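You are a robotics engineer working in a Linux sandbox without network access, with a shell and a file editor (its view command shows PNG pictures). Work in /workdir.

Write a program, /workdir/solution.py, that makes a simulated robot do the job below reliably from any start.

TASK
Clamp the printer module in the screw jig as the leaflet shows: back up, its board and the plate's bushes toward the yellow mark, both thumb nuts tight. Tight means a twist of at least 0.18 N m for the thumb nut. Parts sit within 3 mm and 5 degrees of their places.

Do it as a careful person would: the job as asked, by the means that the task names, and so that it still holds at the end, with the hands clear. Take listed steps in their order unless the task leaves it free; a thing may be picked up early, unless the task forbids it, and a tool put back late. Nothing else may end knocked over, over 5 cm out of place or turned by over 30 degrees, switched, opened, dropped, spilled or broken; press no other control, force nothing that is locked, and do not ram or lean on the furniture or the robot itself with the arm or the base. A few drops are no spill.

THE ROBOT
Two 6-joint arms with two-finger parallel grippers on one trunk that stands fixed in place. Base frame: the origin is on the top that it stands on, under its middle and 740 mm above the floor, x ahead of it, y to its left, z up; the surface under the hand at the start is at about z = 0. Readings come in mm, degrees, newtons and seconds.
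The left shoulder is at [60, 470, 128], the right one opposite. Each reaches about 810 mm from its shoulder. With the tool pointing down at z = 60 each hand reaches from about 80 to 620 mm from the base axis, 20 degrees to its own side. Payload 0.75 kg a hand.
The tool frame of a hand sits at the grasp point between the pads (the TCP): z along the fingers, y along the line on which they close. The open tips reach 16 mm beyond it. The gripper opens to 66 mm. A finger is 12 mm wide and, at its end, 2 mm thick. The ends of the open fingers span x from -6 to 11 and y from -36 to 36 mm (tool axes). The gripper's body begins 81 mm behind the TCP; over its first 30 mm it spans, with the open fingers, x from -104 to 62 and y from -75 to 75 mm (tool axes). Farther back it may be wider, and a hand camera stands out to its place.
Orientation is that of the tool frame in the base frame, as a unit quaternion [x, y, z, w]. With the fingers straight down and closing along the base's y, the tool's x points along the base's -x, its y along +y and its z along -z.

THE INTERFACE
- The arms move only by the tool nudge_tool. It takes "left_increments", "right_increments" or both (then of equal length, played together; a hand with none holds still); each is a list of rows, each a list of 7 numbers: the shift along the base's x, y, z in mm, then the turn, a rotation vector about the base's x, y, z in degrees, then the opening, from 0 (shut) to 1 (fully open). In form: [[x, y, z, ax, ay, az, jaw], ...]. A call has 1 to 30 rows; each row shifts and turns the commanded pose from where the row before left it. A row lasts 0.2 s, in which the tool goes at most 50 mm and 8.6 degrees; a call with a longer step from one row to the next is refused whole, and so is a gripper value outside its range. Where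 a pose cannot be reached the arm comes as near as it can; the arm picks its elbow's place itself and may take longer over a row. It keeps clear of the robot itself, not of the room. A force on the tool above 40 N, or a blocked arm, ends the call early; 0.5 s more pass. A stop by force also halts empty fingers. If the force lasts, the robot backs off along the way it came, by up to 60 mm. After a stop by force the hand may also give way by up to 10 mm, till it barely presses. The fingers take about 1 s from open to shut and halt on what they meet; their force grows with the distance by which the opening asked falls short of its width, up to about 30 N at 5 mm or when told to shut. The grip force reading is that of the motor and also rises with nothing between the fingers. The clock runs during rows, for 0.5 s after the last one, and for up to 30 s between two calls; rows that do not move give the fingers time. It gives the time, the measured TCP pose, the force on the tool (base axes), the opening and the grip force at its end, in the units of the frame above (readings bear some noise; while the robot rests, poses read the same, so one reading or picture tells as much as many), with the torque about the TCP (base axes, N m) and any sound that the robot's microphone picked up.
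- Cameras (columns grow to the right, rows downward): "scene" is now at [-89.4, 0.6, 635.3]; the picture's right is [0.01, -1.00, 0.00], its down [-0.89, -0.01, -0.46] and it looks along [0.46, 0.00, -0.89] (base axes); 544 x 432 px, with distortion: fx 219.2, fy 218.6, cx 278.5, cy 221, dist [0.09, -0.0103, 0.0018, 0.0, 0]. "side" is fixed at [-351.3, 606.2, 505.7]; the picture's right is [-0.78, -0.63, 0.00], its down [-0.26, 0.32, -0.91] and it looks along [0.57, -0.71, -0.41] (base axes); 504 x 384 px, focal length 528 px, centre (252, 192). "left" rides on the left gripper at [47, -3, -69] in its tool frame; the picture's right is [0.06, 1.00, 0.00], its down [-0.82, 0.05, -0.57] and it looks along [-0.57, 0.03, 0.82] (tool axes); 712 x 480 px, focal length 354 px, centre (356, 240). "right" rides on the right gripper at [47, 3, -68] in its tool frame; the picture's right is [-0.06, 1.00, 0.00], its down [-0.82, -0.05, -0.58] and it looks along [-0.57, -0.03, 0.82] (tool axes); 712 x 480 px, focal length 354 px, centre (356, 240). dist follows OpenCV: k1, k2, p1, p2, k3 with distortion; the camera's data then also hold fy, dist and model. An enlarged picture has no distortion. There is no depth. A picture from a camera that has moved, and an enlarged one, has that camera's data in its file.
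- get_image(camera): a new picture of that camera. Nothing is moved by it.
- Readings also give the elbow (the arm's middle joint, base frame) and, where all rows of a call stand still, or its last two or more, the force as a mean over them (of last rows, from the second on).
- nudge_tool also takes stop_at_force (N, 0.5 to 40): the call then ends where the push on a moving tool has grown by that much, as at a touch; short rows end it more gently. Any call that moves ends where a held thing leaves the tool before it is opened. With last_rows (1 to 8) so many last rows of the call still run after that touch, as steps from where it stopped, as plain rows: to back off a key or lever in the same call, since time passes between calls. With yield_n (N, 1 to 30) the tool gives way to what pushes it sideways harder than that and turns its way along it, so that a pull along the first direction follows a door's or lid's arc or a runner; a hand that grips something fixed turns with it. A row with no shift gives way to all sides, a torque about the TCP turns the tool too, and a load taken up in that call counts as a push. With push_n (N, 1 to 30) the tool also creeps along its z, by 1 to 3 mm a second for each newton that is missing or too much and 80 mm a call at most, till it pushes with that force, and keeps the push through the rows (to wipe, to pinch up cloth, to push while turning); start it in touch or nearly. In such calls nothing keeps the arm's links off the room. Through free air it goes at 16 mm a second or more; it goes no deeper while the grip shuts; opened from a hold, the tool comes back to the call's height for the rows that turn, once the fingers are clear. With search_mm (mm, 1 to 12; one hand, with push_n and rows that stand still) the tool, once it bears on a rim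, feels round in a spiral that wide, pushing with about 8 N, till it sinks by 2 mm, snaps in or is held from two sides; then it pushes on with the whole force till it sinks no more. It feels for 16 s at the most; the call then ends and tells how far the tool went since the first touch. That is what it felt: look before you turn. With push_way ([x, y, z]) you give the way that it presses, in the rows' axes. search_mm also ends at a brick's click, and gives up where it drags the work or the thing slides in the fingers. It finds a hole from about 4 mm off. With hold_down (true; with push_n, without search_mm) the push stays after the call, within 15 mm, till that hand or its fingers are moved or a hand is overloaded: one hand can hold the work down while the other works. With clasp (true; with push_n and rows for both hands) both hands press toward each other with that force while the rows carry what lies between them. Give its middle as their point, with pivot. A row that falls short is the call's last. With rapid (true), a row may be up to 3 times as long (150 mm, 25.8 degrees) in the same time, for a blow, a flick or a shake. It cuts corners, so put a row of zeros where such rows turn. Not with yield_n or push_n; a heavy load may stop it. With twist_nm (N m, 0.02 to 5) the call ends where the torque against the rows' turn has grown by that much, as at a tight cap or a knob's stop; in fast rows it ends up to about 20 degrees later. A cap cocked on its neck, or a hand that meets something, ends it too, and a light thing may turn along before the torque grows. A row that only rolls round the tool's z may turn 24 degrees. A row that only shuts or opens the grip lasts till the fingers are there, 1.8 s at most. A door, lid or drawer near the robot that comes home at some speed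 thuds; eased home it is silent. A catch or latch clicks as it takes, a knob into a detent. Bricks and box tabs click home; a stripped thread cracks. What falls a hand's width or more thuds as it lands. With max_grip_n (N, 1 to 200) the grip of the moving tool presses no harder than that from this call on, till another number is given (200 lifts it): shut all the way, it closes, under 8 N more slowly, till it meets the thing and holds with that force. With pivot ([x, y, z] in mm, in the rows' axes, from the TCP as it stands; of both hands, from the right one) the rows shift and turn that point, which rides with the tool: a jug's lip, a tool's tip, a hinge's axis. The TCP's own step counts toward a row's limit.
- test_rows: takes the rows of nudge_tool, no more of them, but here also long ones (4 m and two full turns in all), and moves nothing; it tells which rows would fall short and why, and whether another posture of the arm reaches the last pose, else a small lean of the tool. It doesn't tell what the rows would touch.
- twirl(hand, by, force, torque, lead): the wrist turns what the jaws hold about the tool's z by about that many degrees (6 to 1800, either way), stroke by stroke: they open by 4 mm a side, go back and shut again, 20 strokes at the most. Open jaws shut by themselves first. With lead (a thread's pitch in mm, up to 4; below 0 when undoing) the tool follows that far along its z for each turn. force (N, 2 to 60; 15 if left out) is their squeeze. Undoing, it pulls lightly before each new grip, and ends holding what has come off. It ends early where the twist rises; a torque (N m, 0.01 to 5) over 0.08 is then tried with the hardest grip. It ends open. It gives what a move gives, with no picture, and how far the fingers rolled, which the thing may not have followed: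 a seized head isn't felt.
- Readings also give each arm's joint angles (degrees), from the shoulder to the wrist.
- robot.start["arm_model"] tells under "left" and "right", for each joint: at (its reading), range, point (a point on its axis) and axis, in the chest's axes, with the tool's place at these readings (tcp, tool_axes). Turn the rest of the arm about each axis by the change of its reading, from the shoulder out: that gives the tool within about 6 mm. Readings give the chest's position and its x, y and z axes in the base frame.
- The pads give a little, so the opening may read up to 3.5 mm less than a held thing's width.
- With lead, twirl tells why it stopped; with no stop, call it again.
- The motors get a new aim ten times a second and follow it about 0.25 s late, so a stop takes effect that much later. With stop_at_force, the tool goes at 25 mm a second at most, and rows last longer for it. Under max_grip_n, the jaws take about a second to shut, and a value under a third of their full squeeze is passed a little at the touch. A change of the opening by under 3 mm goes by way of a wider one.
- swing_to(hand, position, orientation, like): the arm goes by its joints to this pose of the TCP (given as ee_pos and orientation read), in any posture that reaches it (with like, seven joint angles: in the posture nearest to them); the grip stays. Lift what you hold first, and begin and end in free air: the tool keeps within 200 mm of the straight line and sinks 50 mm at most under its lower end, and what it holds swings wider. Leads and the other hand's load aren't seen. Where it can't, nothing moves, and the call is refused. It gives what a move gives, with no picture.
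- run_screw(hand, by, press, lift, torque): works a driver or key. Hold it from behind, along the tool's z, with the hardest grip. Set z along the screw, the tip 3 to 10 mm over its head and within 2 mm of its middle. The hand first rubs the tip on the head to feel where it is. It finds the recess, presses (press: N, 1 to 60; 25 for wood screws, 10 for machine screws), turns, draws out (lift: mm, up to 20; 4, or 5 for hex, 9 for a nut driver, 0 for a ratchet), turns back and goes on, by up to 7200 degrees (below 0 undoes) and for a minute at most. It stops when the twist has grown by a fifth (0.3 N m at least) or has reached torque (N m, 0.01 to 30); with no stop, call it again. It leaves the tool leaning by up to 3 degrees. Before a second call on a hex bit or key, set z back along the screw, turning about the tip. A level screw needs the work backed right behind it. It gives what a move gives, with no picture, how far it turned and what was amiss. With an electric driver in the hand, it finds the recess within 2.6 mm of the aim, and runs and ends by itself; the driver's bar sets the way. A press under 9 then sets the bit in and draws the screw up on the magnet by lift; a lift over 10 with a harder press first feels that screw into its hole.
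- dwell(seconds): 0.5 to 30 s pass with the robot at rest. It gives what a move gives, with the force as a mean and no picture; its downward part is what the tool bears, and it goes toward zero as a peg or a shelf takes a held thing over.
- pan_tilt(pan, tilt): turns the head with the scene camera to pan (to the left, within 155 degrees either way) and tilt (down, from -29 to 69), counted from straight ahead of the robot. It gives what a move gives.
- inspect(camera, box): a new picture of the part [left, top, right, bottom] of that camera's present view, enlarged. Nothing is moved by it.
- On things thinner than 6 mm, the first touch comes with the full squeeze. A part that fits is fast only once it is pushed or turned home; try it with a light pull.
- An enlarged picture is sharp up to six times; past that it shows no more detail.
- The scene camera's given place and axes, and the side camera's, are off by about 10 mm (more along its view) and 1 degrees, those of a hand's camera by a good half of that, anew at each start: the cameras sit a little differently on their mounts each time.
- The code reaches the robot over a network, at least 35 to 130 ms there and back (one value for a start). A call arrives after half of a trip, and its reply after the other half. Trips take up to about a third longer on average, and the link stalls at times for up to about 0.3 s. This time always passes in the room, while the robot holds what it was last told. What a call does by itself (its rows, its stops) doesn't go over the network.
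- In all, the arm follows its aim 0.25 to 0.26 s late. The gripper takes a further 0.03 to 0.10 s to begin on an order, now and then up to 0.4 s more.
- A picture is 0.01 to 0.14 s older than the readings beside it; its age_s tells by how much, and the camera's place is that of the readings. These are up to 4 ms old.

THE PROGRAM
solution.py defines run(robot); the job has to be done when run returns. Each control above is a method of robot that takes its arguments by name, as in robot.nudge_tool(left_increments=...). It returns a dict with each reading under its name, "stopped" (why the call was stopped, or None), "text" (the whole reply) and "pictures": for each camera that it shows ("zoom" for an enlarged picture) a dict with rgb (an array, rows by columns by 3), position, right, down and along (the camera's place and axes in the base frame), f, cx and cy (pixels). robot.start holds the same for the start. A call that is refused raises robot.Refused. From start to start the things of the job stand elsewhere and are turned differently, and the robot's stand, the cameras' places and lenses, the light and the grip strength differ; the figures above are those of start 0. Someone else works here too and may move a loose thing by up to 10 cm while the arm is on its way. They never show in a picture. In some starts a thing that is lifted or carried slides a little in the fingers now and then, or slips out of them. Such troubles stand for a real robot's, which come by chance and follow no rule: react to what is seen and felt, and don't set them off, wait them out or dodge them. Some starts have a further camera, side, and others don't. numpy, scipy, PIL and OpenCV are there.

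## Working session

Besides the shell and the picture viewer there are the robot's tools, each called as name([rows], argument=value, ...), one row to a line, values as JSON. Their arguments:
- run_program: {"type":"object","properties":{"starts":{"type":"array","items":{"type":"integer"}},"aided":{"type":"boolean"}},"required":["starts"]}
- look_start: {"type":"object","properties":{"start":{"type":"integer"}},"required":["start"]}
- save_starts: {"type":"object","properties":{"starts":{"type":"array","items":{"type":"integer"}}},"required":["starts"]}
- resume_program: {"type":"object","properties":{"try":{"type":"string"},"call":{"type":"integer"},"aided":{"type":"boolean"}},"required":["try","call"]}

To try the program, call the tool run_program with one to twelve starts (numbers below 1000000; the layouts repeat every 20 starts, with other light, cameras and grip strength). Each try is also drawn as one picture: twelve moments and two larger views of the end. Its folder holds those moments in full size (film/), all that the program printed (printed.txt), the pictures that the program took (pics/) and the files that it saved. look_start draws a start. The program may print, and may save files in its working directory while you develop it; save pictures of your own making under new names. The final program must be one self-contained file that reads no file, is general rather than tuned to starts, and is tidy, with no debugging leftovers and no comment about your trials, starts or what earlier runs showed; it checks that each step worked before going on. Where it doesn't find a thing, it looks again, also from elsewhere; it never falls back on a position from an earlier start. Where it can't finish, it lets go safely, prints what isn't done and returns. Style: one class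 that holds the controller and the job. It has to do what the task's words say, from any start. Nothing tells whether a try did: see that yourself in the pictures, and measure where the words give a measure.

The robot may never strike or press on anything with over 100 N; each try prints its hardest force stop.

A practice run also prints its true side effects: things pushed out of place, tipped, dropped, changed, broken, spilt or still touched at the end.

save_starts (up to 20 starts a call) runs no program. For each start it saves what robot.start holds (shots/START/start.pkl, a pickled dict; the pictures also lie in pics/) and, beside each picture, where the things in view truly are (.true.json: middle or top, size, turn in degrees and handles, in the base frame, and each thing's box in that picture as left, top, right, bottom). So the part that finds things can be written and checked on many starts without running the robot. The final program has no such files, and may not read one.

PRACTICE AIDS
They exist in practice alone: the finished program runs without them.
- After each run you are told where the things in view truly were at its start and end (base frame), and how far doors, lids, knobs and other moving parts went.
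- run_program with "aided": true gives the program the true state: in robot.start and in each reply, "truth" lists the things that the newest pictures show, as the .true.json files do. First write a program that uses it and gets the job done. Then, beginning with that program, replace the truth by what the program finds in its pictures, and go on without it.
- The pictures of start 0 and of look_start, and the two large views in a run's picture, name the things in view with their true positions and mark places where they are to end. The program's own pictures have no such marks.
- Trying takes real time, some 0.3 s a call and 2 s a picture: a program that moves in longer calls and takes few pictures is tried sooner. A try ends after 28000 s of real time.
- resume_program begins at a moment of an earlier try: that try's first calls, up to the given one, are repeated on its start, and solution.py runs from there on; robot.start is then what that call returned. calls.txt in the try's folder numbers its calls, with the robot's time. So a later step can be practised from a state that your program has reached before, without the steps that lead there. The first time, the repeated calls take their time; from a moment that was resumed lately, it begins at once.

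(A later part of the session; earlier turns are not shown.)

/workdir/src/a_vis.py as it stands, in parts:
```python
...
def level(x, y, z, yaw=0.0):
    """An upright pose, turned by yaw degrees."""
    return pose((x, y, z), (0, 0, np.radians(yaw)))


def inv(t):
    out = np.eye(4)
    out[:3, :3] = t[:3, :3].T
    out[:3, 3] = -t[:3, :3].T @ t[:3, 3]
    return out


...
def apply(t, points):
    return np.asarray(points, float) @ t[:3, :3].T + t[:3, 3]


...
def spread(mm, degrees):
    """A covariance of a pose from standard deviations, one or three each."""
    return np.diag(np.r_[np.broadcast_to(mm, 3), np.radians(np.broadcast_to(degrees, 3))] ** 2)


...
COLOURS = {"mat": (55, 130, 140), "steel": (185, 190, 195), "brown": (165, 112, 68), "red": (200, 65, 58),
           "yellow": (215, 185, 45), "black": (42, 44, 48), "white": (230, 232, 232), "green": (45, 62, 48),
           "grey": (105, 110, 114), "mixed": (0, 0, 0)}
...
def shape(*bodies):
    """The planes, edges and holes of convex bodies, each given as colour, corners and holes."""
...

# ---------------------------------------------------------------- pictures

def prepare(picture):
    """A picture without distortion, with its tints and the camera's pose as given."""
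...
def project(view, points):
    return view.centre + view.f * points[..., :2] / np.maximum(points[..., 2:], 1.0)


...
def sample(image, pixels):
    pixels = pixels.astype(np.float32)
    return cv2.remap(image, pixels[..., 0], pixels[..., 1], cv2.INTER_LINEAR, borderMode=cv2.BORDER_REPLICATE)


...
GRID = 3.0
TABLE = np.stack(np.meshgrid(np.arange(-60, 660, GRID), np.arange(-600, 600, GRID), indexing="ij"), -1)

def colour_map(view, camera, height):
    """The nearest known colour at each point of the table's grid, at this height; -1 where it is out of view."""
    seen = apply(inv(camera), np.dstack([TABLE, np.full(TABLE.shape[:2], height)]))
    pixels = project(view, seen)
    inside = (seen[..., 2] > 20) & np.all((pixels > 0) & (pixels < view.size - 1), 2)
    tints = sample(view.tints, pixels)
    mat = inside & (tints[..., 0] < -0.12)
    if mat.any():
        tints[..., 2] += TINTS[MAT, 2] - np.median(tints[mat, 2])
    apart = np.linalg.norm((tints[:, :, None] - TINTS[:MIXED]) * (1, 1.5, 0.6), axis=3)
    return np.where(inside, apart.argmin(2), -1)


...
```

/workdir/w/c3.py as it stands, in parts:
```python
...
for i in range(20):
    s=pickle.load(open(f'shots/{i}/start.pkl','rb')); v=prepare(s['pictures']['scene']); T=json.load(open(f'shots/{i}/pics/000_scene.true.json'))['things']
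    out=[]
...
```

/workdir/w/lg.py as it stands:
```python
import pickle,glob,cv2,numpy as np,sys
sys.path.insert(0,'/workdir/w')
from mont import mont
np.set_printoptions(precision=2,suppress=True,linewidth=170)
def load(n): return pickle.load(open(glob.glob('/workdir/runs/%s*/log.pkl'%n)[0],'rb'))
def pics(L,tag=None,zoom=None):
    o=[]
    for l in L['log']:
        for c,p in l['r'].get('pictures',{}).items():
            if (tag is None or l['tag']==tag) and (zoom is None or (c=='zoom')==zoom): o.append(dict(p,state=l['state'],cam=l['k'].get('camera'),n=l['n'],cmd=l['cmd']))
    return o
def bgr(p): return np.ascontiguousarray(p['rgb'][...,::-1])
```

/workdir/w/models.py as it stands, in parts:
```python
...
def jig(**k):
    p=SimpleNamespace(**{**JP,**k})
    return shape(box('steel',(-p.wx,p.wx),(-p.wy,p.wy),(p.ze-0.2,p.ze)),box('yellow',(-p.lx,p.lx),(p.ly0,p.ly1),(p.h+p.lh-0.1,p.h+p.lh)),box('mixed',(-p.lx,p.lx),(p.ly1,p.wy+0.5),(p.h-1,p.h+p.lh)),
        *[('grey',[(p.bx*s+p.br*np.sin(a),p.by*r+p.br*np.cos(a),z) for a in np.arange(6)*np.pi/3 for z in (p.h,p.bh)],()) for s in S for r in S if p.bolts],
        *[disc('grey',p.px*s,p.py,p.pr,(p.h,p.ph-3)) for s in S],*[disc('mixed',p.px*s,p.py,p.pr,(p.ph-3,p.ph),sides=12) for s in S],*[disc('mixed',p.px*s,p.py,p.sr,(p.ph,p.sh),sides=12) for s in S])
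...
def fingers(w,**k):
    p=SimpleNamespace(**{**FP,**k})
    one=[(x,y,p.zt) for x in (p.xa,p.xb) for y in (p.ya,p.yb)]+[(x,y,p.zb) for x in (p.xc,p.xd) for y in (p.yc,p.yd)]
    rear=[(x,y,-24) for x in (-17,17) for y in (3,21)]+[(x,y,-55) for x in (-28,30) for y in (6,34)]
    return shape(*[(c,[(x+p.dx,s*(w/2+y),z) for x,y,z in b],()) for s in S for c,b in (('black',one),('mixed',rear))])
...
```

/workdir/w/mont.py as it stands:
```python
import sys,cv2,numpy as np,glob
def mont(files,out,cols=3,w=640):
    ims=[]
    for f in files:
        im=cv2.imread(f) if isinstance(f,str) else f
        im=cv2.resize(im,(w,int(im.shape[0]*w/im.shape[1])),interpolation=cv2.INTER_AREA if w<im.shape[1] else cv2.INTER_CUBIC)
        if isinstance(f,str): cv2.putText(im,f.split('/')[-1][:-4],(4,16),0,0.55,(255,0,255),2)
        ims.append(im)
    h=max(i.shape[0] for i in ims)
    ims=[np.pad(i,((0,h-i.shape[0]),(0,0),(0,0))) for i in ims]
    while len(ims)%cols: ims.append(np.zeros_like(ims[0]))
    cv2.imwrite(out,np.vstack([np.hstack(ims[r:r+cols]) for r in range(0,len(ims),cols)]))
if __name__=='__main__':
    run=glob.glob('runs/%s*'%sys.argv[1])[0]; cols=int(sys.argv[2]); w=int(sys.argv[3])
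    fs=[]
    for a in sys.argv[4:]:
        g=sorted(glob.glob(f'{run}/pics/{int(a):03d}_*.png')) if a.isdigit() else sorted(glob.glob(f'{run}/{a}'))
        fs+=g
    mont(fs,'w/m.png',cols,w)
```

View /workdir/w/m.png

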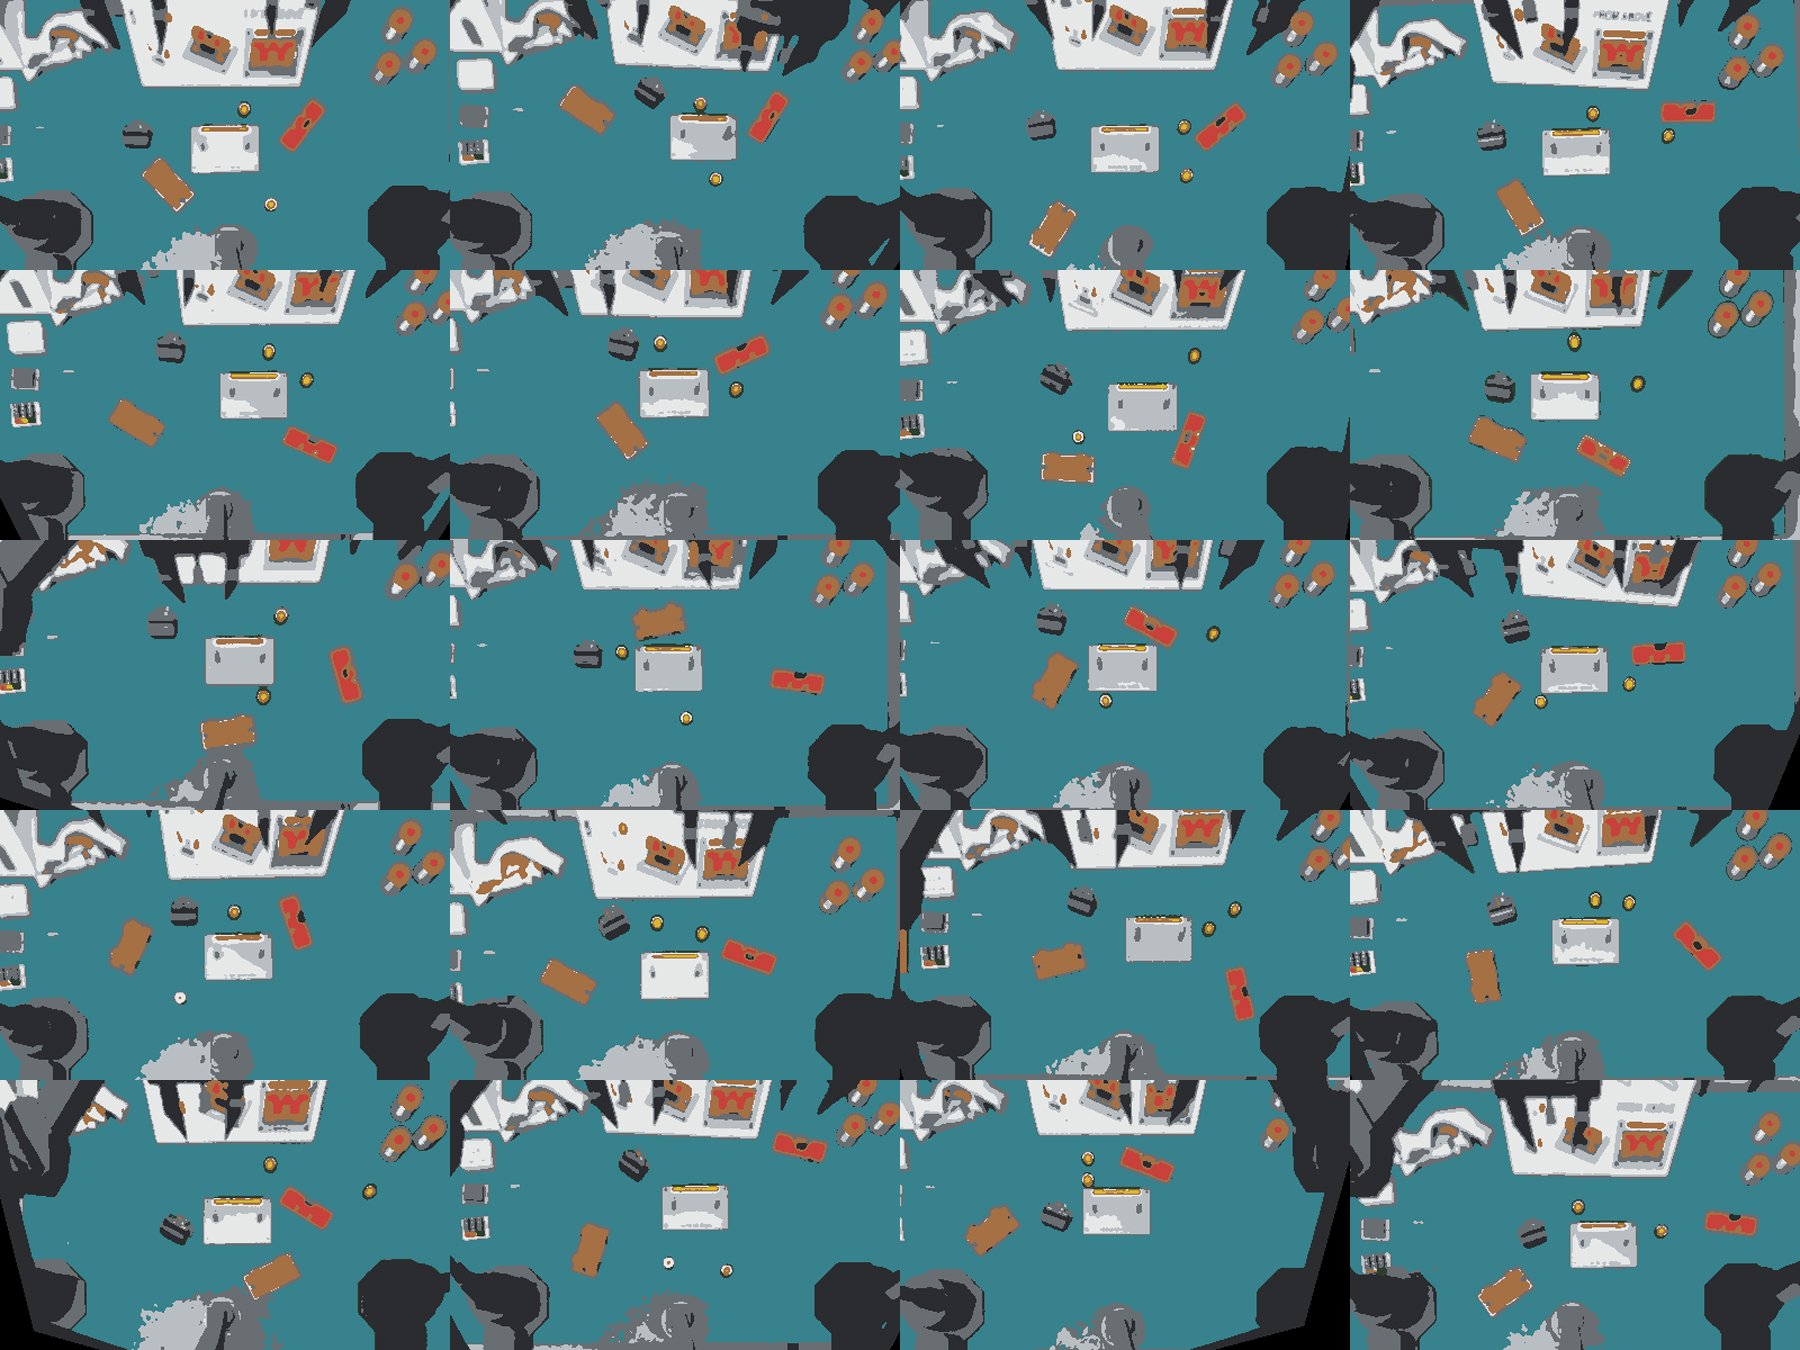

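```bash
cd /workdir; python3 - <<'E'
s=open('src/a_vis.py').read()
s=s[:s.index('def colour_map(')]
s+='''def colour_masks(view, camera):
    """For each colour, the points of the table's grid where the view shows it."""
    seen = apply(inv(camera), np.dstack([TABLE, np.full(TABLE.shape[:2], 10.0)]))
    pixels = project(view, seen)
    shown = (seen[..., 2] > 20) & np.all((pixels > 0) & (pixels < view.size - 1), 2)
    hue, strength, light = cv2.split(cv2.cvtColor(sample(view.rgb, pixels), cv2.COLOR_RGB2HSV))
    mat = shown & (hue > 150) & (hue < 215) & (strength > 0.12)
    usual = np.median(light[mat]) if mat.any() else 128
    masks = {"mat": mat & ((strength > 0.4) | (light > 0.9 * usual)),
             "pale": (strength < 0.25) & (light > 0.9 * usual),
             "dark": (strength < 0.45) & (light < 0.9 * usual),
             "red": ((hue > 340) | (hue < 14)) & (strength > 0.3),
             "brown": (hue > 14) & (hue < 42) & (strength > 0.2),
             "yellow": (hue > 42) & (hue < 90) & (strength > 0.2) & (light > 0.6 * usual)}
    return {colour: (mask & shown).astype(np.float32) for colour, mask in masks.items()}


def patches(masks, colour, size):
    """Middles and turns of the patches of this colour and size with mat round them, the likeliest first."""
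    apart = (masks["mat"] + 1 - masks[colour]) / 2
    half = int(np.hypot(*size) / 2 / GRID) + 7
    offsets = GRID * np.dstack(np.mgrid[-half:half + 1, -half:half + 1])
    turns, scores = np.arange(0, 180, 6) if size[0] != size[1] else [0], []
    for turn in turns:
        beyond = np.max(np.abs(offsets @ level(0, 0, 0, turn)[:2, :2]) - np.array(size) / 2, 2)
        core, ring = beyond < 0, (beyond > 7) & (beyond < 19)
        scores.append(cv2.filter2D(masks[colour], -1, core / core.sum(), borderType=cv2.BORDER_CONSTANT)
                      * cv2.filter2D(apart, -1, ring / ring.sum(), borderType=cv2.BORDER_CONSTANT) ** 2)
    score, found = np.max(scores, 0), []
    while len(found) < 4 and score.max() > 0.25:
        cell = np.unravel_index(score.argmax(), score.shape)
        found.append((*TABLE[cell], turns[np.argmax([s[cell] for s in scores])], score.max()))
        score[np.linalg.norm(TABLE - TABLE[cell], axis=2) < size[0]] = 0
    return found
'''
open('src/a_vis.py','w').write(s)
E
cat > w/c4.py <<'E'
import sys,json,time; sys.path.insert(0,'w'); sys.path.insert(0,'src')
from lg import *
from a_vis import *
ims=[]
K={'jig':('pale',(180,120),10),'nest':('brown',(140,70),10),'module':('dark',(64,64),18),'plate':('red',(140,47),6),'nut':('yellow',(26,26),10)}
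for i in range(20):
    s=pickle.load(open(f'shots/{i}/start.pkl','rb')); v=prepare(s['pictures']['scene']); T=json.load(open(f'shots/{i}/pics/000_scene.true.json'))['things']
    t=time.time(); C=colour_masks(v,v.given); out=''
    for k,(c,sz,h) in K.items():
        P=patches(C,c,sz); out+=' |'+k[:3]
        for p in P[:3]:
            d=[np.hypot(x['centre'][0]-p[0],x['centre'][1]-p[1]) for x in T if k in x['name'].split()[-1]]
            out+=' %.2f(%d)'%(p[3],min(d) if d else 0)
    print(i,out,'%.1f'%(time.time()-t))
    im=np.full(C['mat'].shape+(3,),(255,0,255),np.uint8)
    for k,c in (('pale','white'),('dark','black'),('mat','mat'),('red','red'),('brown','brown'),('yellow','yellow')): im[C[k]>0]=COLOURS[c]
    ims.append(im[::-1,::-1,::-1].copy())
mont(ims[:12],'w/m.png',4,400)
E
python3 w/c4.py
```

```text
0  |jig 0.91(0) 0.31(0) |nes 0.91(17) 0.42(728) |mod 0.91(10) 0.37(404) 0.29(264) |pla 0.91(11) 0.28(655) |nut 0.93(13) 0.90(13) 0.34(49) 1.9
1  |jig 0.85(0) 0.39(0) 0.33(0) |nes 0.91(23) 0.28(758) |mod 0.82(16) 0.60(487) 0.43(242) |pla 0.90(35) |nut 0.92(23) 0.76(24) 0.34(75) 2.1
2  |jig 0.90(0) 0.32(0) |nes 0.89(12) 0.43(819) |mod 0.85(11) 0.39(409) 0.34(639) |pla 0.92(14) |nut 0.94(12) 0.90(13) 0.32(194) 2.1
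3  |jig 0.88(0) 0.34(0) |nes 0.92(27) 0.44(741) |mod 0.79(20) 0.35(405) 0.32(659) |pla 0.93(14) 0.27(721) |nut 0.92(18) 0.92(17) 0.31(102) 2.3
4  |jig 0.89(0) 0.42(0) 0.32(0) |nes 0.94(9) 0.30(768) |mod 0.86(19) 0.60(407) 0.36(428) |pla 0.92(17) |nut 0.92(15) 0.92(17) 0.35(113) 2.5
5  |jig 0.88(0) 0.26(0) |nes 0.95(11) 0.39(730) |mod 0.75(22) 0.37(466) 0.32(566) |pla 0.86(17) |nut 0.93(22) 0.91(19) 0.34(60) 2.5
6  |jig 0.89(0) 0.32(0) |nes 0.91(22) 0.32(754) |mod 0.80(38) 0.44(363) 0.34(745) |pla 0.91(23) |nut 0.92(36) 0.86(27) 0.36(81) 2.4
7  |jig 0.90(0) 0.32(0) |nes 0.94(12) 0.45(729) |mod 0.86(20) 0.36(510) 0.31(361) |pla 0.94(14) |nut 0.93(15) 0.89(16) 0.35(83) 2.4
8  |jig 0.85(0) 0.25(0) |nes 0.92(17) 0.33(609) |mod 0.85(27) 0.38(125) 0.31(415) |pla 0.79(16) |nut 0.92(25) 0.83(17) 0.38(71) 2.4
9  |jig 0.87(0) 0.31(0) |nes 0.84(5) 0.45(503) |mod 0.90(8) 0.40(531) 0.38(410) |pla 0.90(12) |nut 0.90(4) 0.89(7) 0.51(167) 2.5
10  |jig 0.83(0) 0.31(0) |nes 0.91(3) 0.44(724) |mod 0.84(12) 0.35(475) 0.31(614) |pla 0.90(4) |nut 0.91(9) 0.82(2) 0.35(168) 2.4
11  |jig 0.86(0) 0.27(0) 0.25(0) |nes 0.90(15) 0.44(761) |mod 0.83(9) 0.36(457) 0.35(191) |pla 0.91(8) |nut 0.93(10) 0.83(11) 0.33(147) 2.5
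12  |jig 0.89(0) 0.32(0) |nes 0.90(5) 0.41(783) |mod 0.94(11) 0.41(382) 0.31(552) |pla 0.91(7) 0.27(610) |nut 0.89(3) 0.73(1) 0.34(84) 2.4
13  |jig 0.92(0) 0.30(0) |nes 0.94(13) 0.48(820) |mod 0.76(10) 0.39(385) 0.26(638) |pla 0.88(8) 0.26(652) |nut 0.92(12) 0.90(12) 0.31(81) 2.4
14  |jig 0.87(0) 0.26(0) |nes 0.88(5) 0.27(728) |mod 0.89(7) 0.52(383) 0.44(413) |pla 0.88(5) |nut 0.93(1) 0.88(2) 0.32(183) 2.5
15  |jig 0.89(0) 0.30(0) |nes 0.91(13) 0.45(806) |mod 0.78(9) 0.42(564) 0.35(433) |pla 0.87(18) |nut 0.94(11) 0.93(12) 0.35(62) 2.5
16  |jig 0.89(0) 0.31(0) 0.28(0) |nes 0.93(18) 0.43(541) |mod 0.71(22) 0.29(610) 0.28(685) |pla 0.90(13) 0.32(616) |nut 0.92(18) 0.92(18) 0.36(87) 2.5
17  |jig 0.85(0) 0.29(0) 0.26(0) |nes 0.89(25) 0.36(823) |mod 0.80(18) 0.56(411) 0.41(438) |pla 0.84(5) |nut 0.86(15) 0.80(18) 0.32(232) 2.5
18  |jig 0.86(0) 0.31(0) 0.27(0) |nes 0.90(12) 0.29(773) |mod 0.80(13) 0.32(326) 0.27(668) |pla 0.88(18) |nut 0.92(12) 0.71(12) 0.35(121) 2.6
19  |jig 0.91(0) 0.33(0) |nes 0.90(2) 0.29(788) |mod 0.85(10) 0.50(248) 0.45(426) |pla 0.86(30) |nut 0.92(17) 0.92(13) 0.36(109) 2.5
```

View /workdir/w/m.png

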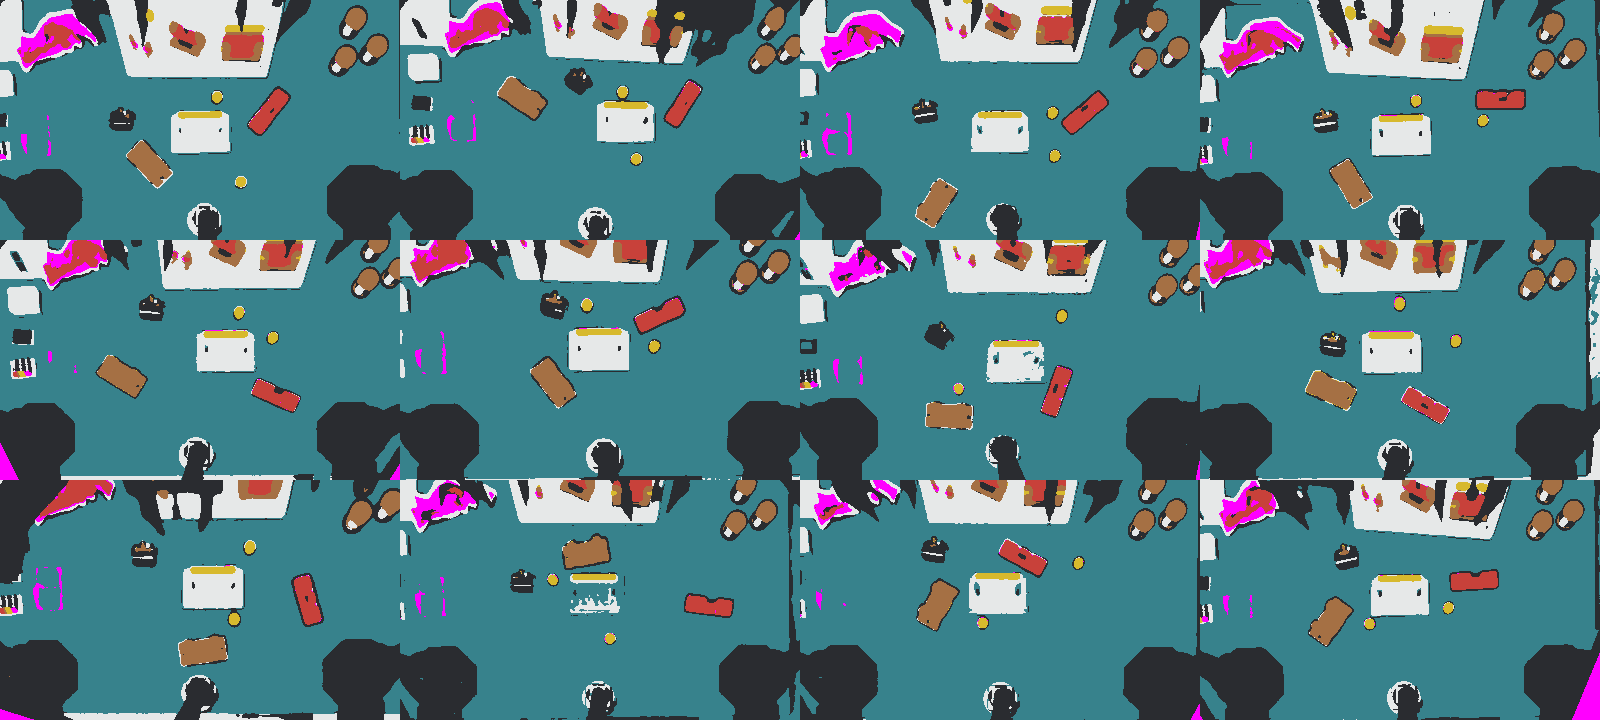

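```bash
cd /workdir; cat > w/c5.py <<'E'
import sys; sys.path.insert(0,'w')
from cal import *
o,M=pickle.load(open('w/a6.pkl','rb')); L=load('005'); P=pics(L,'step')+pics(L,'pose'); F=fingers(66.2); J=jig(); ims=[]
for i in (0,97,99,102,104):
    v=prepare(P[i]); at=fit(v,J,o[i]['at'],spread(5,3),[(F,M)],reach=6).at
    for s in (-1,1):
        c=project(v,apply(at,[58*s,0,48])); 
        if not(40<c[0]<670 and 40<c[1]<440): continue
        k=7; x0,y0=(c-45).astype(int)
        im=cv2.resize(cv2.getRectSubPix(bgr(P[i]),(90,90),(x0+44.5,y0+44.5)),None,fx=k,fy=k,interpolation=cv2.INTER_CUBIC)
        for z,r,col in ((40,6,(255,0,0)),(45,6,(255,0,255)),(57,3,(0,255,0)),(65,3,(0,0,255))):
            a=np.arange(24)*np.pi/12
            for p in project(v,apply(at,np.c_[58*s+r*np.cos(a),r*np.sin(a),0*a+z])): cv2.circle(im,tuple(((p-(x0,y0)+0.5)*k-0.5).round().astype(int).tolist()),1,col,-1)
        ims.append(im)
mont(ims[:8],'w/m.png',4,480)
E
python3 w/c5.py
```

```text
(no output)
```

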